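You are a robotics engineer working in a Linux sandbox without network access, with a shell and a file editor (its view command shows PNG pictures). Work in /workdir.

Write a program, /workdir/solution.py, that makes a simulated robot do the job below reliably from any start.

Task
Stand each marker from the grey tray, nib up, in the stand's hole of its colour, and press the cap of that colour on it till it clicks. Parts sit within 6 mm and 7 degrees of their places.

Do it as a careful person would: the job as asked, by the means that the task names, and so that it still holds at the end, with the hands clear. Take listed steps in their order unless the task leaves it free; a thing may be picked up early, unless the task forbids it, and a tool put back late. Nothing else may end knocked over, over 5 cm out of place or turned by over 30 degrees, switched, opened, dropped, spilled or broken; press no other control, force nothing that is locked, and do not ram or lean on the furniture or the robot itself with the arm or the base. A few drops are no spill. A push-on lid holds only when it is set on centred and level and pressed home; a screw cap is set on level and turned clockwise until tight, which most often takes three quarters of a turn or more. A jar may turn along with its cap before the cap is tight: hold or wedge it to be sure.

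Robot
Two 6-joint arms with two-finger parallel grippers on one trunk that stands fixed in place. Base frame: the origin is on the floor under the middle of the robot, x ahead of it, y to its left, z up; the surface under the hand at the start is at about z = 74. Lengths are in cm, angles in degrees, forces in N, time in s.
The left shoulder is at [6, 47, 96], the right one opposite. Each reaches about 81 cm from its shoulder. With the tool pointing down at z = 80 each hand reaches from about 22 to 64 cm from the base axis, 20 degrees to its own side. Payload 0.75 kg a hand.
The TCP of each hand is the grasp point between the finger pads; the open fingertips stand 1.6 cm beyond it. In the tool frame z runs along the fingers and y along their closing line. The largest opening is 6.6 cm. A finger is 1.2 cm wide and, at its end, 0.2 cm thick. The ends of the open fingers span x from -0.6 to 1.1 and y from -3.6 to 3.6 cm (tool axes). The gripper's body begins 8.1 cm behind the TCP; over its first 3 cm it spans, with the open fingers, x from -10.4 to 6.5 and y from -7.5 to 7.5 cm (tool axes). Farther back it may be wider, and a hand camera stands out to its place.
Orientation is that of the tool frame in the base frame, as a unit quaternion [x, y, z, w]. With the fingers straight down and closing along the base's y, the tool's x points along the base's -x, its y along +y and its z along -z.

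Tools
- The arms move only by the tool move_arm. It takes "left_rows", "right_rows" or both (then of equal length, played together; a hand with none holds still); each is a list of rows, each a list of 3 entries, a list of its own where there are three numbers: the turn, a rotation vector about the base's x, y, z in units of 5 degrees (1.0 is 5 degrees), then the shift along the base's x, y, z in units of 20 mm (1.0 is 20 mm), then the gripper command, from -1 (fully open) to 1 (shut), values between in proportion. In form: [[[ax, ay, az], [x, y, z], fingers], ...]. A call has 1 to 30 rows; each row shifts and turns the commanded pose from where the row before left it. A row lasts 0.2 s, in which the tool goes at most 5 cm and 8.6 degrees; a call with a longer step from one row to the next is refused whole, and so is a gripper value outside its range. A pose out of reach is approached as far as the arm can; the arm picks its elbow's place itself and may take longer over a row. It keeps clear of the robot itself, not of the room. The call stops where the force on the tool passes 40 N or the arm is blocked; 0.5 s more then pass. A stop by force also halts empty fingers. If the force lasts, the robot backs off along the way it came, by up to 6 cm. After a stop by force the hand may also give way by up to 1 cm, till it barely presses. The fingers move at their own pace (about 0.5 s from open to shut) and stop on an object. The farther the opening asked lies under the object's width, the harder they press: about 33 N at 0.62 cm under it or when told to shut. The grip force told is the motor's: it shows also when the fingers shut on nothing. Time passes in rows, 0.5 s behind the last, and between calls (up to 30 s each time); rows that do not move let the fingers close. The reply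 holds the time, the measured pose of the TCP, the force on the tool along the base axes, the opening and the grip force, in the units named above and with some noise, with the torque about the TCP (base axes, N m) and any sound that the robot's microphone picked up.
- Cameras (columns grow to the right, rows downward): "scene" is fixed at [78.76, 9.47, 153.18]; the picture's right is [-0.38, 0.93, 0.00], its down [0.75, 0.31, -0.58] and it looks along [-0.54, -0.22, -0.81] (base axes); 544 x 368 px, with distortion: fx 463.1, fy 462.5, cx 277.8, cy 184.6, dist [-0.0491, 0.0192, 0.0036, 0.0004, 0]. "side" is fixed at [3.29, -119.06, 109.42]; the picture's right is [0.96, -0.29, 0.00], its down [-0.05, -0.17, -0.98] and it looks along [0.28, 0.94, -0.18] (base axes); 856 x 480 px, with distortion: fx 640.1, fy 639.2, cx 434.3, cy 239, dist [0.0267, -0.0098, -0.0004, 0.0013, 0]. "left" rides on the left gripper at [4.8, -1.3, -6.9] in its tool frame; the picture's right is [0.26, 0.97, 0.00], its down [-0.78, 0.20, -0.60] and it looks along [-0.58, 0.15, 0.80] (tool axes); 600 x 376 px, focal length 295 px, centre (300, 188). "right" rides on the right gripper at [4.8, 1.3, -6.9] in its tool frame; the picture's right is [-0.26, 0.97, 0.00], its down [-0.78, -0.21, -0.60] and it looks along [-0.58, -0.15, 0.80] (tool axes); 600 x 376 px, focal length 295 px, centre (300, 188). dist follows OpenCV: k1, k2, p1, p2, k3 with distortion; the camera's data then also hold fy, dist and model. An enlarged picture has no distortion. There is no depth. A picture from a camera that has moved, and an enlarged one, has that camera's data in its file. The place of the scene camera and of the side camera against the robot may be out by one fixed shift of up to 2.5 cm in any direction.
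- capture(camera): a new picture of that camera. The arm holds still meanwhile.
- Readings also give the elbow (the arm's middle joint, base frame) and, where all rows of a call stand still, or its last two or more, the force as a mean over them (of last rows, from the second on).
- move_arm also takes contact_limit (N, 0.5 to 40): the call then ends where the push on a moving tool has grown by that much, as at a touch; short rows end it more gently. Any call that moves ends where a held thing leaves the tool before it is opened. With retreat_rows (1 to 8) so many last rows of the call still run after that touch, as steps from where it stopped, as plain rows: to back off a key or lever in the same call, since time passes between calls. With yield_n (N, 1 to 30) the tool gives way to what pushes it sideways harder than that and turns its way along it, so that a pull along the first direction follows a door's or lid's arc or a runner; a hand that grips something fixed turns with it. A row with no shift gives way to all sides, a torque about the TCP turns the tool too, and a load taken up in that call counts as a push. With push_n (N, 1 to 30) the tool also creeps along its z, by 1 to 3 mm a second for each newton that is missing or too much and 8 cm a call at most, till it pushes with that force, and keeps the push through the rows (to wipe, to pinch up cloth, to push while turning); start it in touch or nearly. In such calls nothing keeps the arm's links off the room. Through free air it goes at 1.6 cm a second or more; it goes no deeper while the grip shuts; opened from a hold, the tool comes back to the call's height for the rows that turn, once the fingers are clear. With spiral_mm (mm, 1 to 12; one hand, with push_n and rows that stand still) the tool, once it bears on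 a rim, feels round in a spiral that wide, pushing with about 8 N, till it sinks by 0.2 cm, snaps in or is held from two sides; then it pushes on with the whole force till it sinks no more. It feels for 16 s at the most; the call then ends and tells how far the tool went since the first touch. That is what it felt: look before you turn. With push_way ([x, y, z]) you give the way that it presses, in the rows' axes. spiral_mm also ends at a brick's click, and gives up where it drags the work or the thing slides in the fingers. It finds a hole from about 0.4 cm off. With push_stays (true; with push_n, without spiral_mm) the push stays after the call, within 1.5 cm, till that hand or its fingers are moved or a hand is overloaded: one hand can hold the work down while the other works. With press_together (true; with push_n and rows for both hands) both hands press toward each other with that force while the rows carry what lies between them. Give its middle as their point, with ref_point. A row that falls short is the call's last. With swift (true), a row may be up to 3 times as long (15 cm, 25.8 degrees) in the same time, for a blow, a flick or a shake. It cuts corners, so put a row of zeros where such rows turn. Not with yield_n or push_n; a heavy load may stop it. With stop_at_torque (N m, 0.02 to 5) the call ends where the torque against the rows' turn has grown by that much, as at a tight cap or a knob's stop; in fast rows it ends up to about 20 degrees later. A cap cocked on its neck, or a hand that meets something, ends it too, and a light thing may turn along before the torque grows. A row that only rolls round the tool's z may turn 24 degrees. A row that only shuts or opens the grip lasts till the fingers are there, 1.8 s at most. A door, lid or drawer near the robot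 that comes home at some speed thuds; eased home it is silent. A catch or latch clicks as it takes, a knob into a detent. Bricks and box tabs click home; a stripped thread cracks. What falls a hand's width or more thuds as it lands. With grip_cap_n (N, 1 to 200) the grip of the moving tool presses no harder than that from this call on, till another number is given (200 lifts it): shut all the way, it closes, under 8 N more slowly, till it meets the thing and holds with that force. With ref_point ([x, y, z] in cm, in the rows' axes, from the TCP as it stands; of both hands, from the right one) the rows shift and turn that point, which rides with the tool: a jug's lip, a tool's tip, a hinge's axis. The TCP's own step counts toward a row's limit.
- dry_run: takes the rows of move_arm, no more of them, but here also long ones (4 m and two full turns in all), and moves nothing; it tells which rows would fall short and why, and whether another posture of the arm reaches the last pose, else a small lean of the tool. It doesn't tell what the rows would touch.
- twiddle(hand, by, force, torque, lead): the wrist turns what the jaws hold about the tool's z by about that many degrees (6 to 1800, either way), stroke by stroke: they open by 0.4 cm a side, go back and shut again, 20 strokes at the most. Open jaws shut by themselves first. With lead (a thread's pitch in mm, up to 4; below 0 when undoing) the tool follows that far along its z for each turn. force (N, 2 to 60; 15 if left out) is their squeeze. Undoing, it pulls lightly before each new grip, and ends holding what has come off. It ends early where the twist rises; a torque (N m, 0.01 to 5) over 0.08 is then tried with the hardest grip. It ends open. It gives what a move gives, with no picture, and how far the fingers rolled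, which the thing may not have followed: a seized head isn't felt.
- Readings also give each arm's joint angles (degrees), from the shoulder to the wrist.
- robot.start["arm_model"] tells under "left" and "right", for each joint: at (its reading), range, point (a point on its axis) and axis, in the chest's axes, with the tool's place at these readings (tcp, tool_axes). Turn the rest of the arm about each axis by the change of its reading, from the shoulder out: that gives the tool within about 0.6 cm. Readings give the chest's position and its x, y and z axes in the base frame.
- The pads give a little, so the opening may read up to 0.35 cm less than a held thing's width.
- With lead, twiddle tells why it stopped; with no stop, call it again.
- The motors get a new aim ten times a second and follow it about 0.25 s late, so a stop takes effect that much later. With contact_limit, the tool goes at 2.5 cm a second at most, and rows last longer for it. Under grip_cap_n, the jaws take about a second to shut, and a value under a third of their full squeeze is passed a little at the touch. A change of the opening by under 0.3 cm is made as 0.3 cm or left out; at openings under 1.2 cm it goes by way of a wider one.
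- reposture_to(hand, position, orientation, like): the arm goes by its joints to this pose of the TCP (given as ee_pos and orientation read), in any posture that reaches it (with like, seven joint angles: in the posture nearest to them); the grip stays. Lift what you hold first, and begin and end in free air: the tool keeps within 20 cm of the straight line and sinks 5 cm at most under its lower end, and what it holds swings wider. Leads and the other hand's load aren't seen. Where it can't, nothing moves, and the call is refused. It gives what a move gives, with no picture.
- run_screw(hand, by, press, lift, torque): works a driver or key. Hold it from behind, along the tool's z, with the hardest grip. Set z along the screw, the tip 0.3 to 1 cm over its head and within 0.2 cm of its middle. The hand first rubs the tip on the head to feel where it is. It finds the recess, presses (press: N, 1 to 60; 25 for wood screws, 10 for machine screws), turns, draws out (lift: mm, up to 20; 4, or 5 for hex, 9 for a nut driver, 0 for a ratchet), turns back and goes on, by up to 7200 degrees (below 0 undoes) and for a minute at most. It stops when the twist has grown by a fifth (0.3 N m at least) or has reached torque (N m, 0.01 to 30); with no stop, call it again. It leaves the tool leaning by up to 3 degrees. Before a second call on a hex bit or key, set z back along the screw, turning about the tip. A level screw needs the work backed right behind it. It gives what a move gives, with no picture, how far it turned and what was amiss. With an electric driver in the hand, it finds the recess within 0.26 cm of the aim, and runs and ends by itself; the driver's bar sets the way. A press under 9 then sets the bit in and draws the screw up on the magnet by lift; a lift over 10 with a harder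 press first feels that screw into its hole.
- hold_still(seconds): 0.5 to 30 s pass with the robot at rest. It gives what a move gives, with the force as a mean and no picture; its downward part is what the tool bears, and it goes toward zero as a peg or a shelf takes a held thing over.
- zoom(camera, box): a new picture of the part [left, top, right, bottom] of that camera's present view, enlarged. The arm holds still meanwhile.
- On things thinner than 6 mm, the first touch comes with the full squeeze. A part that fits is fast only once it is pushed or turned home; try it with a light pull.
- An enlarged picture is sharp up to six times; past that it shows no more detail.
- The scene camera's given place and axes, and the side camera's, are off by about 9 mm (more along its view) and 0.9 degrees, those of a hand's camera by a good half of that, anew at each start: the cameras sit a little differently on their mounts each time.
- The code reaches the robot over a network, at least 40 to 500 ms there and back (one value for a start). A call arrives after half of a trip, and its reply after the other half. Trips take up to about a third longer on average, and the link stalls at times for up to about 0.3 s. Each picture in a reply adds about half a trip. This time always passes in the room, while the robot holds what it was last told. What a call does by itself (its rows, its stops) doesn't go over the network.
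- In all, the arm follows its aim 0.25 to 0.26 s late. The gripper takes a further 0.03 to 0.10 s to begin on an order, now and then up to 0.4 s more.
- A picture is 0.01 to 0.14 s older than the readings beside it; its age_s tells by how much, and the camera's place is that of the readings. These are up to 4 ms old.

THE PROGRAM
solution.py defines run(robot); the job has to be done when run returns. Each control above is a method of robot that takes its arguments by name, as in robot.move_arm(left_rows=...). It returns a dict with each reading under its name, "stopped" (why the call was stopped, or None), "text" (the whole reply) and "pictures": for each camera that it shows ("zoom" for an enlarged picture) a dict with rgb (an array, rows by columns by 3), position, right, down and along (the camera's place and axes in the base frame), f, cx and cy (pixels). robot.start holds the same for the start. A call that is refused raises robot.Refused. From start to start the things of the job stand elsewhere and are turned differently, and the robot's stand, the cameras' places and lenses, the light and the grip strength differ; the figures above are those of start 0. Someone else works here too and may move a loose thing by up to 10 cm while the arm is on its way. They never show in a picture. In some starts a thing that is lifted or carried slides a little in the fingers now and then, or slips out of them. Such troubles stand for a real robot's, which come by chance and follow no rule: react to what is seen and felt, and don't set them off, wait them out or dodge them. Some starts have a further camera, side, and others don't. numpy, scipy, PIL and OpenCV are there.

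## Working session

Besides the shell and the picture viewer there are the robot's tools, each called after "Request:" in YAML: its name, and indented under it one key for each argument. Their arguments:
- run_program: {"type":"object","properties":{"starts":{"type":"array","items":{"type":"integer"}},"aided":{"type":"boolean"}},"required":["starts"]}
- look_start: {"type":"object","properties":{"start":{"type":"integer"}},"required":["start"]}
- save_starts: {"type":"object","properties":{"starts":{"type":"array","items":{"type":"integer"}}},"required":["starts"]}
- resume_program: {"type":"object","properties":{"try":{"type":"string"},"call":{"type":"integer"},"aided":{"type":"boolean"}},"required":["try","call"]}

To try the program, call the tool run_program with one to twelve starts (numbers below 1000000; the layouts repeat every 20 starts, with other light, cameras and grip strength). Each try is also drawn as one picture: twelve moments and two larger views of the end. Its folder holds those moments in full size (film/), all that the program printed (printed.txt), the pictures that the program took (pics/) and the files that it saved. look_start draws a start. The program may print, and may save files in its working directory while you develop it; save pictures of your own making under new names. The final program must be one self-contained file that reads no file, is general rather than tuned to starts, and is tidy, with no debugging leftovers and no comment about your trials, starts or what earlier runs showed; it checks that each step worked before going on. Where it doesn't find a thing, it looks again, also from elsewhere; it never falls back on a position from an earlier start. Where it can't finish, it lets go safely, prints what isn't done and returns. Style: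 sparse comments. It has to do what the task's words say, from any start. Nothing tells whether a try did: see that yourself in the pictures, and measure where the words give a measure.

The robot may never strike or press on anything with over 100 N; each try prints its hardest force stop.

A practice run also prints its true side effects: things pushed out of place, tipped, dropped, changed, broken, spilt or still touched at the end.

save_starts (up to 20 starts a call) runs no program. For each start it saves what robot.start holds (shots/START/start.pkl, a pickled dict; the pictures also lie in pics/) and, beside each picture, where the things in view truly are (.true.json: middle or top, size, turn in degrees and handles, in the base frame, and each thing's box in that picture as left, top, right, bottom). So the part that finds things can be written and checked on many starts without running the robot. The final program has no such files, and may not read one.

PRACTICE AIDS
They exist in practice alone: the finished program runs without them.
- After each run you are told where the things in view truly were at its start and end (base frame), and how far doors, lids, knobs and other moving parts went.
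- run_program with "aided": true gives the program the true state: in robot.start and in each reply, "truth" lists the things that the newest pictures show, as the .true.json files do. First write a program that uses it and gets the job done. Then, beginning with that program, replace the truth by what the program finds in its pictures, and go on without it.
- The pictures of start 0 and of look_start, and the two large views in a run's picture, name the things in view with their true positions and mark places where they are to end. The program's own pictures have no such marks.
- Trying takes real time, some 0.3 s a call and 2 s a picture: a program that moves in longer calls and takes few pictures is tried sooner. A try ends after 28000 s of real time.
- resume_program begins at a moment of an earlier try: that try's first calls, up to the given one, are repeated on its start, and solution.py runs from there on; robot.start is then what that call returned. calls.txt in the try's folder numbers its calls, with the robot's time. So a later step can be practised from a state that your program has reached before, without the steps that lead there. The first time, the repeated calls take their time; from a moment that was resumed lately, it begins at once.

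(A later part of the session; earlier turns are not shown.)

```bash
cd /workdir; ls; wc -l src/*.py; cat mk.sh; cat src/a_kin.py
```

```text
__pycache__
dev
mk.sh
mont.py
mt.py
pics
runs
shots
solution.py
src
start0
tr.py
view
  281 src/a_kin.py
  232 src/b_see.py
  129 src/c_parts.py
  221 src/d_plan.py
  100 src/e_find.py
  197 src/f_work.py
  382 src/g_job.py
 1542 total
#!/bin/bash
cat src/[a-z]_*.py "$@" > solution.py && python3 -m py_compile solution.py
"""Stands eight markers nib up in their stand and presses the caps on.

Both arms first calibrate themselves on the coloured rings of the stand. Markers and caps
are then found by fitting their known shapes to the hand cameras' pictures. One arm works
while the other watches. Lengths are in cm, angles in radians.
"""
import itertools
from collections import namedtuple

import cv2
import numpy as np
from numpy import degrees as deg, radians as rad
from numpy.linalg import norm
from scipy.optimize import least_squares
from scipy.spatial.transform import Rotation

UP = np.array([0., 0., 1.])


def rot_y(a):
    c, s = np.cos(a), np.sin(a)
    return np.array([[c, 0, s], [0, 1, 0], [-s, 0, c]])


def rot_z(a):
    c, s = np.cos(a), np.sin(a)
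    return np.array([[c, -s, 0], [s, c, 0], [0, 0, 1]])


def turn(v):
    return cv2.Rodrigues(np.array(v, float))[0]


def turn_of(R):
    return Rotation.from_matrix(R).as_rotvec()


def unit(v):
    return v / (norm(v, axis=-1, keepdims=True) + 1e-12)


def wrap(a):
    return (a + np.pi) % (2 * np.pi) - np.pi


def heading(v):
    return np.arctan2(v[1], v[0])


def level(a):
    return np.array([np.cos(a), np.sin(a), 0.])


def circle(n):
    a = np.arange(n) * 2 * np.pi / n
    return np.stack([np.cos(a), np.sin(a), 0 * a], 1)


def grid(*axes):
    return np.stack(np.meshgrid(*axes, indexing='ij'), -1)


def soften(miss, scale):
    return scale * np.sign(miss) * np.sqrt(np.log1p((miss / scale) ** 2))


def tool_axes(azimuth, pitch, roll=0.):
    """The tool points along azimuth, pitch below the horizontal, with its camera underneath."""
    return rot_z(azimuth) @ rot_y(np.pi / 2 + pitch) @ rot_z(roll)


class Trouble(Exception):
    """A step did not work out."""


# ---------------------------------------------------------------- arms

UPPER_ARM, FOREARM, HAND, BEND = np.hypot(30, 6), 30., 19.97, np.arctan2(6, 30)
LOWEST = rad([-172, -100, 27, -171, 14, -171])
HIGHEST = rad([172, 67, 170, 171, 122, 171])
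RESERVE = rad([2, 2, 9, 2, 3, 2])
FRICTION, LOAD_FRICTION = rad([.12, .2, .42, .2, .2, .25]), rad([0, .07, 0, 0, 0, 0])
SAG = rad([0, .135, .08, 1.2, .2, 0])
COMPLIANCE = rad([.22, .22, .2, 1.07, .46, 1.5])
JOINT_STEP, JOINT_SCATTER = rad([.03, .03, .04, .08, .06, .15]), rad([.07, .12, .18, .22, .16, .25])
OPEN = 6.6
# Sections of a finger: z, least and greatest x, and its inner and outer face counted from the opening.
FINGER = np.array([[1.55, -.15, .95, 0, .2], [0, -.65, 1.35, .1, .9], [-2, -1.5, 1.9, .3, 1.9],
                   [-5, -2.7, 3.1, .6, 2.9], [-7.7, -2.2, 2.2, .6, 2.9]])


def finger_corners(width, side):
    return np.array([[(x, side * (width / 2 + y), z) for x, y in ((x0, y0), (x1, y0), (x1 - .45 * (y1 - y0), y1), (x0, y1))]
                     for z, x0, x1, y0, y1 in FINGER])


class Arm:
    """Joint-space control of one arm. All poses are true ones: readings plus calibration."""

    def __init__(self, robot, name):
        self.robot, self.name = robot, name
        self.side = 1 if name == 'left' else -1
        self.shoulder = np.array([6., 47. * self.side, 96.])
        self.offset = np.zeros(6)
        self.mount = np.zeros(6)
        self.opening = OPEN
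        self.held = None
        self.other = None
        self.clicked = False
        self.read(robot.start)
        self.aim = self.reading
        self.read_camera(robot.start['pictures'][name])

    def frames(self, q):
        base = rot_z(q[0])
        elbow = self.shoulder + base @ rot_y(q[1] + BEND)[:, 2] * UPPER_ARM
        fore = base @ rot_y(q[1] + q[2])
        wrist = elbow + fore[:, 2] * FOREARM
        rolled = fore @ rot_z(q[3])
        R = rolled @ rot_y(q[4]) @ rot_z(q[5])
        axes = np.array([UP, base[:, 1], base[:, 1], fore[:, 2], rolled[:, 1], R[:, 2]])
        pivots = np.array([self.shoulder, self.shoulder, elbow, wrist, wrist, wrist])
        return wrist + R[:, 2] * HAND, R, axes, pivots

    def pose(self, q=None):
        return self.frames(self.q if q is None else q)[:2]

    def jacobian(self, q, point=np.zeros(3)):
        p, R, axes, pivots = self.frames(q)
        return np.vstack([np.cross(axes, p + R @ point - pivots).T, axes.T])

    def solve(self, p, R, reserve=0):
        w = p - R[:, 2] * HAND - self.shoulder
        c = (w @ w - UPPER_ARM ** 2 - FOREARM ** 2) / (2 * UPPER_ARM * FOREARM)
        if abs(c) >= 1:
            return None
        b = np.arccos(c)
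        lean = np.arctan2(norm(w[:2]), w[2]) - np.arctan2(FOREARM * np.sin(b), UPPER_ARM + FOREARM * c)
        M = (rot_z(heading(w)) @ rot_y(lean + b)).T @ R
        q = np.array([heading(w), lean - BEND, b + BEND, np.arctan2(M[1, 2], M[0, 2]),
                      np.arccos(np.clip(M[2, 2], -1, 1)), np.arctan2(M[2, 1], -M[2, 0])])
        return q if (q - self.offset > LOWEST - reserve).all() and (q - self.offset < HIGHEST + reserve).all() else None

    def load(self, q):
        p, R, axes, pivots = self.frames(q)
        elbow, wrist = pivots[2], pivots[3]
        torque = np.zeros(6)
        for last, centre, kg in ((1, (self.shoulder + elbow) / 2, .8), (2, .4 * elbow + .6 * wrist, .95),
                                 (4, wrist + 8 * R[:, 2], .85)):
            torque[:last + 1] += (axes * np.cross(centre - pivots, UP)).sum(1)[:last + 1] * .098 * kg
        return torque

    @property
    def q(self):
        return self.reading + self.offset

    def read(self, reply):
        n, s = self.name, -self.side
        q = rad(np.delete(reply[n + '_joint angles'], 2)) * [s, 1, 1, s, 1, s]
        p, R = self.pose(q)
        miss = np.r_[reply[n + '_ee_pos'] - p, turn_of(Rotation.from_quat(reply[n + '_orientation']).as_matrix() @ R.T)]
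        w = np.repeat([1 / .015, 1 / rad(.06)], 3)
        J = self.jacobian(q) * w[:, None]
        self.reading = q + np.linalg.solve(J.T @ J + np.eye(6) / rad(.05) ** 2, J.T @ (miss * w))
        self.width = reply[n + '_gripper_width']
        self.clicked |= any(sound in str(reply.get('heard')) for sound in ('snap', 'click'))

    def read_camera(self, picture):
        p, R = self.pose(self.reading)
        axes, place = camera_frame(picture)
        self.camera = R.T @ axes, R.T @ (place - p)
        self.lens = picture['f'], np.array([picture['cx'], picture['cy']]), np.array(picture['rgb'].shape[1::-1])
        self.tint = tint_of(picture['rgb'])

    def camera_pose(self, p, R):
        axes, place = self.camera
        return R @ axes @ turn(self.mount[:3]), p + R @ (place + self.mount[3:])

    def view_pose(self, target, R, distance):
        """The joint angles that show the target above the fingers from that distance, or None."""
        axes, place = self.camera
        return self.solve(target - R @ (place + axes @ unit(np.array([0, -.3, 1])) * distance), R)

    def has_in_view(self, q, X):
        R, t = self.camera_pose(*self.pose(q))
        f, middle, _ = self.lens
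        rays = (X - t) @ R
        return (np.abs(rays[:, :2]) * f < (middle - 20) * rays[:, 2:]).all()

    def follow(self, path, opening=None, rest=2, lead=1.):
        """Runs through joint positions, one to a row. Each joint is led by its friction and let go at the end."""
        if opening is not None:
            self.opening = opening
        last, way = self.q, np.zeros(6)
        aim = self.aim
        aims = [aim + SAG * self.load(last)]
        for q in path:
            moves = np.abs(q - last) > JOINT_STEP
            way, last = np.where(moves, np.sign(q - last), way), np.where(moves, q, last)
            aim, load = np.where(moves, q - self.offset, aim), self.load(q)
            slack = lead * way * (FRICTION + LOAD_FRICTION * np.abs(load))
            aims.append(aim + SAG * load + slack)
        reply = self.send(aims + aims[-1:] * rest + [aim + SAG * self.load(last)])
        self.aim = self.reading if reply['stopped'] else aim + .5 * np.abs(way) * (self.reading - aim)
        return reply

    def send(self, aims):
        fingers = float(np.clip(1 - 2 * self.opening / OPEN, -1, 1))
        poses = [self.pose(q) for q in aims]
        rows = []
        for (p0, R0), (p1, R1) in zip(poses, poses[1:]):
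            spin, shift = deg(turn_of(R1 @ R0.T)) / 5, (p1 - p0) / 2
            n = int(max(norm(spin) / 1.65, norm(shift) / 2.4)) + 1
            rows += [[(spin / n).tolist(), (shift / n).tolist(), fingers]] * n
        parts = -(-len(rows) // 30)
        for i in range(parts):
            part = rows[i * len(rows) // parts:(i + 1) * len(rows) // parts]
            reply = self.robot.move_arm(**{self.name + '_rows': part})
            self.read(reply)
            if reply['stopped']:
                break
        return reply

    def sweep(self, q0, q1, step=3.):
        n = int(max(norm(self.pose(q1)[0] - self.pose(q0)[0]) / step, norm(q1 - q0) / rad(2 * step))) + 2
        return [q0 + (q1 - q0) * t * t * (3 - 2 * t) for t in np.arange(1, n + 1) / n]

    def line(self, p1, R1, step=1.):
        p0, R0 = self.pose()
        spin = turn_of(R1 @ R0.T)
        n = int(max(norm(p1 - p0) / step, norm(spin) / rad(4 * step))) + 1
        path = [self.solve(p0 + (p1 - p0) * t, turn(spin * t) @ R0, RESERVE) for t in np.arange(1, n + 1) / n]
        if any(q is None for q in path):
            raise Trouble('a pose is out of reach')
        return path

    def miss(self, p, R, point):
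        """The shift of that point of the tool, and three times the turn, that are still wanted for a pose."""
        p0, R0 = self.pose()
        return np.r_[p + R @ point - p0 - R0 @ point, 3 * turn_of(R @ R0.T)]

    def settle(self, p, R, point, within, tries=7):
        """Corrects the pose until that point of the tool is in place, moving as few joints as will do."""
        for _ in range(tries):
            miss = self.miss(p, R, point)
            if norm(miss) < within:
                return
            J = self.jacobian(self.q, point) * np.repeat([1, 3], 3)[:, None]
            scatter = (JOINT_SCATTER * norm(J, axis=0)) ** 2
            steps = [np.linalg.lstsq(np.vstack([J * used, np.eye(6)]), np.r_[miss, np.zeros(6)], rcond=None)[0]
                     for used in itertools.product((0, 1), repeat=6)]
            step = min(steps, key=lambda s: norm(J @ s - miss) ** 2 + (scatter @ (np.abs(s) > 1e-6) if s.any() else 9))
            self.follow([self.q + step], lead=.85)

    def press(self, point, most):
        """Pushes down with that point of the tool, harder and harder, till a click is heard."""
        aim, force = self.aim + SAG * self.load(self.q), 0
        give = COMPLIANCE * (self.jacobian(self.q, point)[:3].T @ -UP) / 100
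        while force < most and not self.clicked:
            if self.send([aim + give * (force + more) for more in (0, 1.5, 3, 3)])['stopped']:
                self.aim = self.reading
                return
            force += 3
        self.send([aim + give * force * share for share in (1, .7, .3, 0, 0)])

    def grip(self, opening):
        return self.follow([], opening, rest=1)

    def look(self, at=None, span=None):
        """A picture from the hand's camera, enlarged to show span cm around a point if one is given."""
        if at is None:
            picture = self.robot.capture(camera=self.name)['pictures'][self.name]
            self.tint = tint_of(picture['rgb'])
            return View(picture, self)
        R, t = self.camera_pose(*self.pose())
        f, middle, size = self.lens
        ray = (at - t) @ R
        half = size / 2 * np.clip(span * f / ray[2] / size[1], 1 / 5, 1)
        pixel = np.clip(ray[:2] / ray[2] * f + middle, half, size - half)
        box = np.round(np.r_[pixel - half, pixel + half]).astype(int).tolist()
        return View(self.robot.zoom(camera=self.name, box=box)['pictures']['zoom'], self)
```

```bash
cd /workdir; cat src/b_see.py src/c_parts.py
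```

```text
# ---------------------------------------------------------------- pictures

COLOURS = ['orange', 'purple', 'pink', 'yellow', 'green', 'red', 'blue', 'black']
# hue, its spread, least saturation
PAINT = {'red': (2, 13, .3), 'orange': (24, 12, .6), 'yellow': (50, 12, .42), 'green': (142, 30, .28),
         'blue': (234, 18, .28), 'purple': (266, 18, .28), 'pink': (327, 18, .28)}


def ramp(x, zero, one):
    return np.clip((x - zero) / (one - zero), 0, 1)


def likeness(rgb, colour):
    """From 0 to 1: how well white-balanced pixels match a colour."""
    hsv = cv2.cvtColor(rgb.reshape(-1, 1, 3), cv2.COLOR_RGB2HSV).reshape(rgb.shape)
    h, s, v = hsv[..., 0], hsv[..., 1], hsv[..., 2]
    if colour == 'black':
        return ramp(v, .5, .3) * ramp(s * v, .12, .07)
    hue, spread, least = PAINT[colour]
    return ramp(np.abs((h - hue + 180) % 360 - 180), spread, .6 * spread) * ramp(s, least, least + .12) * ramp(v, .08, .16)


def strength(rgb, colour):
    """Like likeness, but without thresholds, so that it falls most steeply at a glossy part's very rim."""
    hsv = cv2.cvtColor(rgb.reshape(-1, 1, 3), cv2.COLOR_RGB2HSV).reshape(rgb.shape)
    h, s, v = hsv[..., 0], hsv[..., 1], hsv[..., 2]
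    if colour == 'black':
        return ramp(np.log(v + .1), .1, -1.8) * ramp(s * v, .2, .06)
    hue, spread, _ = PAINT[colour]
    return ramp(np.abs((h - hue + 180) % 360 - 180), 1.6 * spread, .8 * spread) * s * v / (v + .05)


def white_of(rgb):
    x = rgb[::3, ::3].reshape(-1, 3).astype(np.float32) + 1
    grey = x[np.ptp(x, axis=1) < .3 * x.mean(1)]
    if len(grey) < 50:
        grey = x
    return np.median(grey[grey.mean(1) >= np.percentile(grey.mean(1), 80)], 0)


def tint_of(rgb):
    white = white_of(rgb)
    return white / white.mean()


def camera_frame(picture):
    axes = np.array([picture['right'], picture['down'], picture['along']]).T
    return Rotation.from_matrix(axes).as_matrix(), np.array(picture['position'], float)


class View:
    """A white-balanced picture and the calibrated pose of its camera."""

    def __init__(self, picture, arm):
        self.rgb = picture['rgb'] / (arm.tint * white_of(picture['rgb']).mean())
        self.f, self.centre = picture['f'], np.array([picture['cx'], picture['cy']]) - .5
        self.size = np.array(self.rgb.shape[1::-1])
        self.arm, self.reading, self.width = arm, arm.reading, arm.width
        p, R = arm.pose(arm.reading)
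        axes, place = camera_frame(picture)
        self.in_tool = R.T @ axes, R.T @ (place - p)
        self.locate(arm.offset, arm.mount)
        self.paints = {}
        self.free = np.ones(self.rgb.shape[:2], np.uint8)
        for hand in (arm, arm.other):
            self.cover_fingers(*hand.pose(), hand.width)

    def cover_fingers(self, p, R, width):
        for side in (1, -1):
            corners = p + finger_corners(width, side) @ R.T
            for X in map(np.vstack, zip(corners, corners[1:])):
                if ((X - self.t) @ self.R)[:, 2].min() > .3:
                    hull = cv2.convexHull(np.int32(np.clip(self.project(X), -2e4, 2e4)))
                    cv2.fillConvexPoly(self.free, hull, 0)
                    cv2.polylines(self.free, [hull], True, 0, 3 + int(.2 * self.scale(p)))

    def locate(self, offset, mount):
        self.tool = p, R = self.arm.pose(self.reading + offset)
        self.R = R @ self.in_tool[0] @ turn(mount[:3])
        self.t = p + R @ (self.in_tool[1] + mount[3:])

    def project(self, X, R=None, t=None):
        Y = (X - (self.t if t is None else t)) @ (self.R if R is None else R)
        return Y[..., :2] / np.maximum(Y[..., 2:], .1) * self.f + self.centre

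    def shows(self, uv, margin=3):
        return ((uv > margin) & (uv < self.size - 1 - margin)).all(-1)

    def clear(self, uv):
        return self.shows(uv) & (self.sample(uv, self.free) > 0)

    def scale(self, X):
        return self.f / np.maximum((X - self.t) @ self.R[:, 2], 1)

    def paint(self, colour):
        if colour not in self.paints:
            self.paints[colour] = likeness(self.rgb, colour)
        return self.paints[colour]

    def sample(self, uv, image=None):
        image = self.rgb if image is None else image
        flat = uv.reshape(-1, 2).astype(np.float32)
        padded = np.vstack([flat, np.zeros((-len(flat) % 512, 2), np.float32)]).reshape(-1, 512, 2)
        values = cv2.remap(image, padded, None, cv2.INTER_LINEAR, borderValue=0)
        return values.reshape((-1,) + image.shape[2:])[:len(flat)].reshape(uv.shape[:-1] + image.shape[2:])

    def edges(self, uv, normals, colour, reach):
        """Seeks along the normals where the colour ends. Gives the places, which were found, and what lies outside."""
        steps = np.arange(-int(2 * reach) - 6, int(2 * reach) + 7) * .5
        lines = self.sample(uv[:, None] + normals[:, None] * steps[:, None])
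        drop = cv2.filter2D(likeness(lines, colour), -1, np.float32([[1, 1, 1, 1, 0, -1, -1, -1, -1]]) / 4)[:, 6:-6]
        best = np.argmax(drop - .1 * (steps[6:-6] / reach) ** 2, 1)
        rows = np.arange(len(uv))
        window = lines[rows[:, None], best[:, None] + np.arange(1, 12)]
        outside = window[:, -2:].mean(1)
        step = window[:, :2].mean(1) - outside
        share = ((window - outside[:, None]) * step[:, None]).sum(2) / ((step ** 2).sum(1)[:, None] + 1e-6)
        fine = (share[:, 1:-1].sum(1) - 4.5) * .5
        found = uv + normals * (steps[best + 6] + fine - .15)[:, None]
        good = (drop[rows, best] > .4) & self.shows(found, 4) & (np.abs(fine) < 1.5) & (norm(step, axis=1) > .08)
        return found, good, outside

    def rims(self, uv, normals, colour, reach, inset):
        """Seeks along the normals where a part of that colour ends. Gives the places and which were found."""
        span, depth = int(2 * reach) + 1, int(2 * inset) + 2
        steps = np.arange(-span - depth - 6, span + 7) * .5
        lines = self.sample(uv[:, None] + normals[:, None] * steps[:, None])
        kernel = np.float32([[.3, .7, 1, 1, .6, 0, -.6, -1, -1, -.7, -.3]]) / 3.6
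        drop = cv2.filter2D(strength(lines, colour), -1, kernel)[:, depth + 6:-6]
        inside = likeness(lines, colour)[:, 6:-depth - 6]
        score = drop * inside * (1 - .3 * np.linspace(-1, 1, 2 * span + 1) ** 2)
        score[:, 1:-1] *= (drop[:, 1:-1] >= drop[:, :-2]) & (drop[:, 1:-1] >= drop[:, 2:])
        rows, best = np.arange(len(uv)), score[:, 1:-1].argmax(1) + 1
        before, peak, after = (drop[rows, best + i] for i in (-1, 0, 1))
        fine = np.clip(.5 * (after - before) / (2 * peak - before - after + 1e-6), -.5, .5)
        return uv + normals * .5 * (best - span + fine)[:, None], score[rows, best] > .06


# ---------------------------------------------------------------- the stand

# The stand's frame lies on the tray's floor, under the middle of the holes.
FLOOR = 74.4
HOLES = np.array([[(i // 4 - .5) * 4.6, (i % 4 - 1.5) * 4.8, 4.5 + i // 4 * 1.585] for i in range(8)])
RING_OUTER, RING_INNER = (1.714, 1.74), (1.08, 1.134)


def on_stand(stand, X):
    """From the stand's frame (x, y, z, yaw) to the base frame."""
    return X @ rot_z(stand[3]).T + stand[:3]


def seek_stand(view, around, span, yaws, cell=.25):
    """The pose at which the pattern of coloured rings matches the picture best, and the score."""
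    offsets = np.arange(-span - 10, span + 10, cell)
    n, edge = len(offsets), int(10 / cell)
    r = norm(grid(*[np.arange(-8, 9) * cell] * 2), axis=-1)
    annulus = np.float32((r > 1) & (r < 1.8))
    maps = []
    for colour, hole in zip(COLOURS[:7], HOLES):
        plane = grid(offsets + around[0], offsets + around[1], [around[2] + hole[2]])[:, :, 0]
        match = cv2.filter2D(likeness(view.sample(view.project(plane)), colour), -1, annulus / annulus.sum())
        maps.append(np.sqrt(np.maximum(match, 0)))
    best = 0, around
    for yaw in yaws:
        cells = np.round(HOLES @ rot_z(yaw).T / cell).astype(int)
        score = sum(m[edge + i:n - edge + i, edge + j:n - edge + j] for m, (i, j, _) in zip(maps, cells))
        i, j = np.unravel_index(score.argmax(), score.shape)
        if score[i, j] > best[0]:
            best = score[i, j], np.array([around[0] + offsets[edge + i], around[1] + offsets[edge + j], around[2], yaw])
    return best


def sight_stand(view, around, span, turns, least):
    """Fits the rings' edges. Gives the pixels of the holes' middles and which rings were well seen, or None."""
    _, stand = seek_stand(view, around, span, around[3] + rad(turns))
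    R, t = view.R, view.t
    rim = circle(36)
    for reach in (10, 7, 4, 2.5, 2):
        points, pixels, normals, seen = [], [], [], np.zeros(8)
        for i, colour in enumerate(COLOURS):
            rims = [on_stand(stand, HOLES[i] + rim * r[i // 4]) for r in (RING_OUTER, RING_INNER)]
            outer, inner = (view.project(X, R, t) for X in rims)
            along = np.roll(outer, -1, 0) - np.roll(outer, 1, 0)
            n = unit(along[:, ::-1] * [1, -1])
            n *= np.sign(((outer - inner) * n).sum())
            wide = ((outer - inner) * n).sum(1) > 3.2
            for X, uv, way in [(rims[0], outer, n), (rims[1], inner, -n)][:1 if reach > 3 else 2]:
                found, good, beyond = view.edges(uv, way, colour, reach)
                if reach < 3:
                    good &= wide & (beyond[:, 0] > 1.15 * beyond[:, 2]) & (beyond[:, 0] > .25)
                points.append(X[good]), pixels.append(found[good]), normals.append(way[good])
                seen[i] += good.sum()
        points, pixels, normals = map(np.vstack, (points, pixels, normals))
        if len(points) < 40:
            return None

        def misses(x):
            return np.r_[((view.project(points, R @ turn(x[:3]), t + x[3:]) - pixels) * normals).sum(1), 10 * x[:3], .5 * x[3:]]
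        fit = least_squares(misses, np.zeros(6), loss='cauchy', f_scale=reach / 5, xtol=1e-4)
        R, t = R @ turn(fit.x[:3]), t + fit.x[3:]
    if (seen > 20).sum() < least or np.median(np.abs(fit.fun)) > .45:
        return None
    return view.project(on_stand(stand, HOLES), R, t), seen > 20


def moved_stand(stand, view, pixels, seen):
    """The stand's pose after a sighting. Mostly it stays put, but its tray is loose."""
    def misses(x):
        errors = (view.project(on_stand(stand + np.insert(x[:3], 2, 0), HOLES)) - pixels)[seen] / view.scale(stand[:3])
        return np.r_[(errors + x[3:]).ravel() / .03, x[3:] / .04, soften(x[:3] / [.08, .08, .004], 1)]
    return stand + np.insert(least_squares(misses, np.zeros(5), x_scale=[1, 1, .1, 1, 1]).x[:3], 2, 0)


def calibrate(arms, stand, sightings):
    """Fits the stand's pose, the joints' zero errors and the cameras' mounts to all sightings of the stand."""
    spread = np.r_[rad([1, .8, .8, 3, 1.5, 2.5]), rad([.5] * 3), [.5] * 3]

    def misses(x):
        out = [(x[2:3] - FLOOR) / .3, x[4:16] / spread, x[16:] / spread]
        for view, pixels, seen in sightings:
            own = x[4:].reshape(2, 12)[arms.index(view.arm)]
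            view.locate(own[:6], own[6:])
            out.append((view.project(on_stand(x[:4], HOLES)) - pixels)[seen].ravel() / (view.f / 600))
        return np.concatenate(out)
    x = np.concatenate([stand] + [np.r_[arm.offset, arm.mount] for arm in arms])
    fit = least_squares(misses, x, x_scale=np.r_[1, 1, 1, .02, spread, spread], loss='soft_l1', f_scale=2, xtol=1e-5)
    misses(fit.x)
    for arm, own in zip(arms, fit.x[4:].reshape(2, 12)):
        arm.offset, arm.mount = own[:6], own[6:]
    return fit.x[:4]


# ---------------------------------------------------------------- markers and caps

# Length, radius and coloured bands of the sketch and the whiteboard kind. A band is a list of
# (place along the axis, radius); the axis points up when the part is in its place.
SHAPES = {
    'marker': [(13., .72, [[(2.49, .71), (4.32, .71)], [(-6.49, .66), (-4.91, .74)], [(6.01, .19), (6.49, .08)]]),
               (11.54, .79, [[(1.71, .78), (3.31, .78)], [(-5.75, .71), (-4.9, .75)], [(5.28, .27), (5.75, .11)]])],
    'cap': [(3.12, .73, [[(-1.56, .755), (1.42, .685), (1.56, .55)]]),
            (3.4, .79, [[(-1.7, .815), (1.58, .755), (1.7, .64)]])]}

Fit = namedtuple('Fit', 'quality centre axis')


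def quality_of(fit):
    return fit.quality


class Part:
    def __init__(self, kind, colour):
        self.kind, self.colour, self.name = kind, colour, colour + ' ' + kind
        self.length, self.radius, self.bands = SHAPES[kind][COLOURS.index(colour) // 4]
        self.band_middles = [(band[0][0] + band[-1][0]) / 2 for band in self.bands[:2]]
        self.centre = self.axis = None
        self.certainty = 0
        self.carried = self.placed = False
        self.missed_at = []

    def at(self, s):
        return self.centre + s * self.axis

    def lose(self):
        self.missed_at.append(self.centre)
        self.centre = None

    def note(self, fits, weight):
        """Takes one of two opposite fits as the pose. The certainty of which way it points adds up from look to look."""
        fit, opposite = fits
        margin = weight * (fit.quality - opposite.quality)
        if self.centre is not None and norm(fit.centre - self.centre) < 3:
            margin += self.certainty * round(fit.axis @ self.axis)
        _, self.centre, self.axis = fit if margin >= 0 else opposite
        self.certainty = abs(margin)

    def outline(self, centre, axis, view, bands, gap):
        """Points round the coloured bands as this camera sees them: places on the axis, offsets from it, pixel normals."""
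        places, offsets, tangents, outward = [], [], [], []
        for band in bands:
            s, r = np.array(band).T
            eye = unit(view.t - centre - s.mean() * axis)
            across = unit(np.cross(axis, eye))
            front = np.cross(across, axis)
            run = np.cumsum(np.r_[0, np.hypot(np.diff(s), np.diff(r))])
            t = np.linspace(.08, run[-1] - .08, int(run[-1] / gap) + 2)
            slope = np.interp(t + .02, run, np.c_[s, r] @ [1, 1j]) - np.interp(t - .02, run, np.c_[s, r] @ [1, 1j])
            for way in (across, -across):
                places.append(np.interp(t, run, s))
                offsets.append(np.outer(np.interp(t, run, r), way))
                tangents.append(np.outer(slope.real, axis) + np.outer(slope.imag, way))
                outward.append(np.tile(way, (len(t), 1)))
            for end, sign in ((0, -1), (-1, 1)):
                shows_face = abs(s[end]) > self.length / 2 - .1 and sign * ((view.t - centre) @ axis - s[end]) > 0
                bulge = -front if shows_face else front
                a = np.linspace(.6, np.pi - .6, int(2 * r[end] / gap) + 1)
                places.append(np.full(len(a), s[end]))
                offsets.append(r[end] * (np.outer(np.cos(a), across) + np.outer(np.sin(a), bulge)))
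                tangents.append(np.outer(-np.sin(a), across) + np.outer(np.cos(a), bulge))
                outward.append(np.tile(sign * axis, (len(a), 1)))
        places, offsets = np.concatenate(places)[:, None], np.vstack(offsets)
        X = centre + places * axis + offsets
        uv = view.project(X)
        normals = unit(view.project(X + .01 * unit(np.vstack(tangents))) - uv)[:, ::-1] * [1, -1]
        normals *= np.sign(((view.project(X + .01 * np.vstack(outward)) - uv) * normals).sum(1))[:, None]
        return places, offsets, normals

    def match(self, views, starts, shifts, bands):
        """Tries each (centre, axis) with each shift. Gives the best score, from 0 to 1, and its pose."""
        best = -1, None, None
        for centre, axis in starts:
            contrast = seen = 0
            for view in views:
                places, offsets, normals = self.outline(centre, axis, view, bands, .5)
                uv = view.project(centre + places * axis + offsets + shifts[:, None])
                step = normals * np.minimum(.22, norm(offsets, axis=1))[:, None] * view.scale(centre)
                paint, clear = view.paint(self.colour), view.clear(uv)
                contrast = contrast + clear * (view.sample(uv - step, paint) - view.sample(uv + step, paint))
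                seen = seen + clear
            scores = (contrast / np.maximum(seen, 1)).mean(1)
            if scores.max() > best[0]:
                best = scores.max(), centre + shifts[scores.argmax()], axis
        return best

    def nib_shown(self, views, centre, axis):
        """From 0 to 1: how clearly a speck of colour shows where a marker's nib should be."""
        patch = grid(self.length / 2 - np.arange(.1, .6, .15), np.arange(-6, 7) * .09)
        contrasts = [0]
        for view in views if self.kind == 'marker' else []:
            uv = view.project(centre + patch @ [axis, unit(np.cross(axis, view.t - centre))])
            if view.clear(uv).all():
                paint = strength(view.sample(uv), self.colour)
                contrasts.append(np.sort(paint[:, 4:9].max(1) - paint[:, [0, -1]].max(1))[-2:].mean())
        return max(contrasts)

    def fit(self, views, centre, axis, prior, reaches=(.5, .4, .25, .14, .12), bands=None):
        """Refines a pose on the edges of the coloured bands. prior(centre, axis) gives further misses in sigmas."""
        camera_error = np.tile([.04, .04, .2 if len(views) > 1 else .02], len(views))
        for reach in reaches:
            found, shown = [], 0
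            for view in views:
                places, offsets, normals = self.outline(centre, axis, view, bands or self.bands, .12)
                uv = view.project(centre + places * axis + offsets)
                scale = view.scale(centre + places * axis)
                pixels, good = view.rims(uv, normals, self.colour, max(2, reach * scale.mean()), .14 * scale.mean())
                clear = view.clear(uv)
                good &= clear & view.clear(pixels)
                shown += clear.sum()
                found.append([view] + [x[good] for x in (places, offsets, normals, pixels, np.hypot(.5, .025 * scale))])
            basis = np.linalg.svd(axis[None])[2][1:]

            def misses(x):
                c, a = centre + x[:3], unit(axis + x[3:5] @ basis)
                edges = [((v.project(c + s * a + off + v.R @ shift) - uv) * n).sum(1) / sigma
                         for (v, s, off, n, uv, sigma), shift in zip(found, x[5:].reshape(-1, 3))]
                return np.concatenate([soften(e, 1 + 30 * reach ** 2) for e in edges] + [2 * prior(c, a), x[5:] / camera_error])
            result = least_squares(misses, np.zeros(5 + 3 * len(views)), xtol=1e-3, ftol=1e-3, max_nfev=15)
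            centre, axis = centre + result.x[:3], unit(axis + result.x[3:5] @ basis)
        support = np.exp(-.5 * result.fun[:sum(len(f[1]) for f in found)] ** 2).sum()
        return Fit(support / max(shown, 20), centre, axis)
```

```bash
cd /workdir; cat src/d_plan.py src/e_find.py
```

```text
# ---------------------------------------------------------------- planning

HOLE_DEPTH, TRAY_FLOOR = 3.85, .4
TRAY = np.array([[-15.6, -30.65], [5.55, -30.65], [5.55, 30.65], [-15.6, 30.65]])
PEGS = grid([-8.6, -13.2], HOLES[:4, 1], [0]).reshape(-1, 3)
CRADLES = grid([-5.65, -12.85], [-27.5, -23, -18.5, -14, 14, 18.5, 23, 27.5], [.2]).reshape(-1, 3)
# Boxes: the stand's two tiers and the tray; then, square to the robot, the table and the things at its back.
BLOCKS = np.array([[[-4.6, -9.7, -1], [4.7, 9.7, HOLES[0, 2]]], [[0, -9.7, -1], [4.7, 9.7, HOLES[4, 2]]],
                   [[-16, -31, -9], [6, 31, -.4]]])
TABLE = np.array([[[-19.7, -99, -9], [99, 99, -.8]], [[12.5, -99, -9], [99, 99, 11]], [[19, -99, -9], [99, 99, 24]]])
PLATFORM = np.array([[[-40, -99, 0], [17, 99, 83.5]]])
SPOTS = grid([-13.2, -10.9, -8.6, -2.5, 0, 2.5], np.arange(-11, 12) * 2.4, [0]).reshape(-1, 3)
PAD_X, TIP = .4, FINGER[0, 0]
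EASY = 3

# A part's middle and axis in the tool frame, the opening with which the fingers pass round it,
# and the hand's turns about the part's axis at which the fingers clear what the part rests on.
Hold = namedtuple('Hold', 'centre axis opening spins')
Move = namedtuple('Move', 'cost arm hold p R gap')


def shell(low, high, step=1.7):
    X = grid(*[np.linspace(a, b, int((b - a) / step) + 2) for a, b in zip(low, high)]).reshape(-1, 3)
    return X[(np.isclose(X, low) | np.isclose(X, high)).any(1)]


def finger_points():
    heights = np.r_[np.arange(TIP, -2, -.35), np.arange(-2.4, -7.5, -.7)]
    sections = np.array([np.interp(-heights, -FINGER[:, 0], column) for column in FINGER.T]).T
    return np.array([(x, side * y, z) for z, x0, x1, y0, y1 in sections for side in (1, -1)
                     for x in np.linspace(x0, x1, 4 if z > -1 else 6) for y in (y0 + 1e-3, y1)])


FINGER_POINTS = finger_points()
PALM_POINTS = np.vstack([shell([-3.3, -7.6, -10.3], [3.3, 7.6, -7.7]), shell([4.3, -2.6, -9.6], [6.6, 2.6, -7.2]),
                         shell([-11.6, -3.2, -15], [-4, 3.2, -9.7], 2.2)])


def hand_spheres(arm, q, opening, part=None, hold=None):
    """Centres and radii of spheres that stand for the hand, the forearm and what is held."""
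    p, R, _, pivots = arm.frames(q)
    fingers = FINGER_POINTS + np.sign(FINGER_POINTS) * [0, opening / 2, 0]
    groups = [(p + fingers @ R.T, 0), (p + PALM_POINTS @ R.T, .6), (np.linspace(p - 13 * R[:, 2], pivots[3], 4), 4.2),
              (np.linspace(pivots[3], pivots[2], 10), 3.8)]
    if part:
        along = np.linspace(-1, 1, 12)[:, None] * (part.length / 2 - part.radius / 2)
        groups.append((p + (hold.centre + along * hold.axis) @ R.T, part.radius))
    return np.vstack([X for X, _ in groups]), np.concatenate([np.full(len(X), r) for X, r in groups])


def arm_rods(arm):
    p, R, _, pivots = arm.frames(arm.q)
    w = arm.width / 2
    hand = [([PAD_X, s * (w + .3), .6], [0, s * (w + 1.2), -3], 1.2) for s in (1, -1)]
    hand += [([0, -w - .5, -5], [0, w + .5, -5], 3.2), ([0, -5.5, -9], [0, 5.5, -9], 3.8),
             ([5.2, 0, -8.5], [0, 0, -10], 2.4), ([-8.5, 0, -12.5], [0, 0, -13], 4.5), ([0, 0, -13], [0, 0, -HAND], 4.2)]
    if arm.held:
        part, hold = arm.held
        hand.append(rod_of(part, hold.centre, hold.axis))
    return [(p + R @ a, p + R @ b, r) for a, b, r in hand] + [(pivots[3], pivots[2], 4), (pivots[2], pivots[0], 5)]


def rod_of(part, centre, axis):
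    half = axis * (part.length / 2 - .55 * part.radius)
    return centre - half, centre + half, part.radius


def box_gaps(X, boxes):
    d = np.maximum(boxes[:, 0] - X[:, None], X[:, None] - boxes[:, 1])
    return (np.sqrt((np.maximum(d, 0) ** 2).sum(2)) + np.minimum(d.max(2), 0)).min(1)


class Room:
    """Distances to the furniture and to rods (end, end, radius). Up to x = free_to the table is known to be clear."""

    def __init__(self, stand, rods, free_to=0, tried=()):
        rim = np.c_[TRAY, [.2] * 4]
        fixed = [(a, b, .48) for a, b in zip(rim, np.roll(rim, 1, 0))] + [(p, p + .75 * UP, .44) for p in PEGS]
        fixed += [(p + [-.15, y, 0], p + [.15, y, .2], .25) for p in CRADLES for y in (-1, 1)]
        rods = [(on_stand(stand, a), on_stand(stand, b), r) for a, b, r in fixed] + rods
        self.stand, self.boxes = stand, np.vstack([TABLE + stand[:3], PLATFORM])
        self.boxes[1:3, 0, 0] += max(0, free_to - self.boxes[1, 0, 0])
        self.starts, ends, self.radii = (np.array(x) for x in zip(*rods))
        self.spans, self.tried = ends - self.starts, tried

    def rod_gaps(self, X):
        along = X @ self.spans.T - (self.starts * self.spans).sum(1)
        lengths = (self.spans ** 2).sum(1)
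        t = np.clip(along / lengths, 0, 1)
        square = (X ** 2).sum(1)[:, None] - 2 * X @ self.starts.T + (self.starts ** 2).sum(1) + t * (t * lengths - 2 * along)
        return (np.sqrt(np.abs(square)) - self.radii).min(1)

    def gaps(self, X):
        return np.minimum(self.rod_gaps(X), np.minimum(box_gaps(self.local(X), BLOCKS), box_gaps(X, self.boxes)))

    def local(self, X):
        return (X - self.stand[:3]) @ rot_z(self.stand[3])

    def floor(self, X):
        x = self.local(X)[:2]
        return self.stand[2] - (0 if (x > TRAY[0]).all() and (x < TRAY[2]).all() else TRAY_FLOOR)

    def resting(self, part, spot, axis):
        """The middle of a part that rests at that spot."""
        return np.r_[spot[:2], self.floor(spot) + (part.radius if is_lying(axis) else part.length / 2)]

    def clearance(self, arm, q, opening, *held):
        X, radii = hand_spheres(arm, q, opening, *held)
        return (self.gaps(X) - radii).min()


def is_lying(axis):
    return abs(axis[2]) < .7


def tool_pose(hold, centre, axis, spin):
    """The tool's pose that puts a held part there. spin turns the hand about the part's axis."""
    def frame(a, towards):
        n = unit(towards - (towards @ a) * a)
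        return np.array([a, n, np.cross(a, n)]).T
    R = turn(axis * spin) @ frame(axis, -UP if is_lying(axis) else level(0)) @ frame(hold.axis, UP).T
    return centre - R @ hold.centre, R


def side_holds(part, axis):
    """Holds across the part, as (cost, hold). tilt is the tool's pitch once the part stands upright.

    In a tight spot one finger may brush down the side of a cap, which rolls away from it.
    """
    lying, cap = is_lying(axis), part.kind == 'cap'
    tilts = rad([-10, 0, 10, 20, 30, 42]) if lying else rad([30, 45, 60]) * np.sign(axis[2])
    places = [0, -.45, .45, -.9, .9] if cap else [6.5 - part.length / 2]
    gaps = [(.55, 0, 0), (.3, 0, .75), (.4, .37, 1.1), (.4, -.37, 1.1)][:4 if cap and lying else 2]
    leans = rad([0, 10] if lying else [0])
    for tilt, flip, place, lean, (slack, aside, cost) in itertools.product(tilts, (1, -1), places, leans, gaps):
        opening = 2 * (part.radius + slack)
        depth = (part.radius - .12 - .55 * abs(np.sin(tilt)) - (opening / 2 + .2) * lean) / np.cos(tilt) if lying else .9
        a = np.array([-flip * np.cos(tilt), 0, -np.sin(tilt)])
        cost += (abs(tilt - tilts[len(tilts) // 2]) * 2 + (flip < 0) * .7 + .8 * (place - places[0]) ** 2 + 5 * lean
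                 + 8 * max(0, .42 - depth))
        spins = ([lean, -lean] if lean else [0]) if lying else rad(np.arange(0, 360, 15))
        if depth > .2:
            yield cost, Hold(np.array([PAD_X, aside, TIP - depth]) - place * a, a, opening, spins)


def end_holds(part):
    """Holds from end to end, to draw a cap out of a tight spot."""
    for tilt, flip, shift, slack in itertools.product(rad([0, 14, 28, 40]), (1, -1), (0, -.25, .25, -.45, .45), (.55, .3)):
        depth = (part.radius - .12 - .55 * np.sin(tilt)) / np.cos(tilt)
        centre, spins = np.array([PAD_X + shift, 0, TIP - depth]), [tilt, -tilt] if tilt else [0]
        yield 1 + tilt + 7 * shift ** 2 + (.55 - slack) * 3, Hold(centre, np.array([0., flip, 0]), part.length + 2 * slack, spins)


def is_endwise(hold):
    return abs(hold.axis[1]) > .5


def best_move(room, arm, hold, centre, axis, lift=4, least=.12, like=None):
    """The cheapest way to have the open hand round a part there, or None. like keeps it near those tool axes."""
    best = None
    for spin in hold.spins:
        p, R = tool_pose(hold, centre, axis, spin)
        q = arm.solve(p, R)
        above = None if q is None else arm.solve(p + lift * UP, R)
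        if above is None or like is not None and norm(turn_of(R @ like.T)) > rad(25):
            continue
        margin = min((q - LOWEST).min(), (HIGHEST - q).min(), (above - LOWEST).min())
        cost = 5 * max(0, .25 - margin)
        cost += sum(move.arm is arm and norm(move.p - p) < 1.5 and norm(move.R - R) < .2 for move in room.tried)
        if best and cost >= best.cost:
            continue
        gap = room.clearance(arm, q, hold.opening)
        cost += 4 * max(0, .7 - gap) ** 2 + 6 * max(0, .25 - gap)
        if gap > least and (not best or cost < best.cost) and room.clearance(arm, (3 * q + above) / 4, hold.opening) > least:
            best = Move(cost, arm, hold, p, R, gap)
    return best


def plan_pick(room, arms, centre, axis, holds, onward=lambda arm, hold: 0, least=.12):
    """The cheapest pick, counting the onward cost of each hold, or None."""
    best = Move(np.inf, *[None] * 5)
    for (cost, hold), arm in itertools.product(sorted(holds, key=lambda h: h[0]), arms):
        if cost >= best.cost:
            break
        move = best_move(room, arm, hold, centre, axis, least=least)
        if move and cost + move.cost < best.cost:
            best = min(best, move._replace(cost=cost + move.cost + onward(arm, hold)), key=cost_of)
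    return best if best.arm else None


def cost_of(move):
    return move.cost if move else np.inf


def plan_place(room, arm, part, hold, centre):
    """How to bring a held part upright to that place, or None. A marker may be let go before it is right down."""
    covers_mouth = (np.array([PAD_X, 0, 1]) - hold.centre) @ hold.axis < .85 - part.length / 2
    if is_endwise(hold) or covers_mouth:
        return None
    hold = hold._replace(centre=hold.centre * [1, 0, 1], opening=2 * part.radius + .8,
                         spins=-arm.side * rad([15, 25, 5, 35, -5, 45, -15, 55, 65, 80]))
    best = None
    for short in (0, 1, 1.8) if part.kind == 'marker' else (0,):
        if .4 * short < cost_of(best):
            move = best_move(room, arm, hold, centre + short * UP, UP, HOLE_DEPTH + 1.5 - short, .25)
            best = min(best, move and move._replace(cost=move.cost + .4 * short), key=cost_of)
    return best


def resting_places(room, part, lying):
    """Free places on the tray, as (cost, centre, axis), the roomiest first."""
    places = []
    for spot, axis in itertools.product(on_stand(room.stand, SPOTS), circle(12) if lying else [UP]):
        centre = room.resting(part, spot, axis)
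        X = np.linspace(*rod_of(part, centre, axis)[:2], 12)
        gap = min(room.rod_gaps(X).min(), box_gaps(room.local(X), BLOCKS[:1]).min() - .5) - part.radius
        if gap > .5:
            places.append((max(0, 2.5 - gap), centre, axis))
    return sorted(places, key=lambda place: place[0])


# ---------------------------------------------------------------- finding the parts

def shifts_in(a, b, span, step):
    offsets = np.arange(-span, span + step / 2, step)
    return grid(offsets, offsets).reshape(-1, 2) @ np.array([a, b])


def disc(cells):
    return cv2.getStructuringElement(cv2.MORPH_ELLIPSE, (cells, cells))


def peaks(places, values, count, least):
    """The places of the highest values, no two of them close together."""
    places, values = places.reshape(-1, 3), values.flatten()
    for _ in range(count):
        if values.max(initial=0) >= least:
            place = places[values.argmax()]
            values[norm(places - place, axis=1) < 2.4] = 0
            yield place


def refine_loose(part, views, room, centre, axis):
    """Fits a part that rests on the tray or the table both ways round. The better fit comes first."""
    lying = is_lying(axis)
    height = room.resting(part, centre, axis)[2]

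    def prior(c, a):
        return soften(np.r_[(c[2] - height) / .08, a[2:] / .02 if lying else a[:2] / .04], 8)
    _, centre, axis = part.fit(views, centre, axis, prior)
    turned = centre + 2 * np.mean(part.band_middles) * axis, -axis
    fits = [part.fit(views, c, a, prior, (.2, .12)) for c, a in ((centre, axis), turned)]
    return sorted((Fit(quality + .4 * part.nib_shown(views, c, a), c, a) for quality, c, a in fits), key=quality_of)[::-1]


def find_near(part, views, room, spot, axes, span):
    """Looks for a loose part with its main band about that spot and its axis among those given."""
    starts = [(room.resting(part, spot, axis) - part.band_middles[0] * axis, axis) for axis in axes]
    score, centre, axis = part.match(views, starts, shifts_in(level(0), level(np.pi / 2), span, .25), part.bands[:2])
    return refine_loose(part, views, room, centre, axis) if score > .25 else None


def find_anywhere(part, views, room):
    """The fits of a loose part at all spots of its colour on the table round the stand."""
    plane = room.stand[:3] + grid(np.arange(-22, 17, .25), np.arange(-50, 50, .25), [.6])[:, :, 0]
    paint = seen = 0
    for view in views:
        uv = view.project(plane)
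        clear = view.clear(uv)
        paint, seen = paint + clear * view.sample(uv, view.paint(part.colour)), seen + clear
    paint = cv2.morphologyEx(np.float32(paint / np.maximum(seen, 1)), cv2.MORPH_CLOSE, disc(2))
    blobs = cv2.morphologyEx(paint, cv2.MORPH_OPEN, disc(3)) - cv2.morphologyEx(paint, cv2.MORPH_OPEN, disc(13))
    blobs[box_gaps(room.local(plane.reshape(-1, 3)), BLOCKS[:1]).reshape(paint.shape) < 0] = 0
    blurred = cv2.GaussianBlur(blobs, None, 2)
    for spot in peaks(plane, blurred, 16, .3):
        showing = [v for v in views if v.clear(v.project(spot + circle(8) * 1.5)).mean() > .7]
        showing = sorted(showing, key=lambda v: norm(v.t - spot))[:3]
        if showing and part.kind == 'cap':
            yield from (find_near(part, showing, room, spot, axes, 1.25) for axes in (circle(24)[:12], [UP]))
        elif showing:
            apart = np.abs(norm(plane - spot, axis=-1) - np.ptp(part.band_middles)) < .6
            for foot in peaks(plane[apart], blurred[apart], 3, .05):
                more = [v for v in views if v not in showing and v.clear(v.project(foot))][:2]
                axes = [rot_z(a) @ unit(spot - foot) for a in rad([-4, -2, 0, 2, 4])]
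                yield find_near(part, showing + more, room, spot, axes, .75)


def find_held(part, hold, views, p, R):
    """Where a held part is now: as expected, unless the pictures show clearly that it has slid or swung."""
    centre, axis, pad, closing = p + R @ hold.centre, R @ hold.axis, p + R @ [PAD_X, 0, 1], R[:, 1]
    starts = [(pad + M @ (centre - pad), M @ axis) for M in (turn(closing * a) for a in rad(np.arange(-24, 25, 3)))]
    _, start, way = part.match(views, starts, shifts_in(axis, np.cross(axis, closing), 1.2, .2), part.bands[:2])

    def firm(c, a):
        return np.r_[(c - p) @ closing / .08, a @ closing / .02, (c - centre) / .15, (a - axis) / .015]

    def loose(c, a):
        return np.r_[firm(c, a)[:2], soften((c - centre) / .3, 1), soften((a - axis) / .05, 1)]
    slid = max(part.fit(views, start, way, loose), part.fit(views, centre, axis, loose), key=quality_of)
    return likelier(part.fit(views, centre, axis, firm), slid)


def find_standing(part, views, mouth, centre):
    """Fits a part that is expected upright about there, over the mouth of its hole."""
    bands = part.bands[::2]
    shifts = grid(*[np.arange(-.8, 1, .2)] * 2, np.arange(-.4, 2.5, .2)).reshape(-1, 3)
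    _, start, _ = part.match(views, [(centre, UP)], shifts, bands)

    def loose(c, a):
        foot = c + a * (mouth[2] - 1.5 - c[2]) / a[2]
        return np.r_[(foot - mouth)[:2] / .12, a[:2] / .06, soften((c - centre)[2:] / .12, 2)]

    def firm(c, a):
        return np.r_[loose(c, a)[:2], a[:2] / .012, (c - centre)[2:] / .12]
    return likelier(part.fit(views, centre, UP, firm, bands=bands), part.fit(views, start, UP, loose, bands=bands))


def likelier(expected, other):
    return other if other.quality > expected.quality + .12 else expected
```

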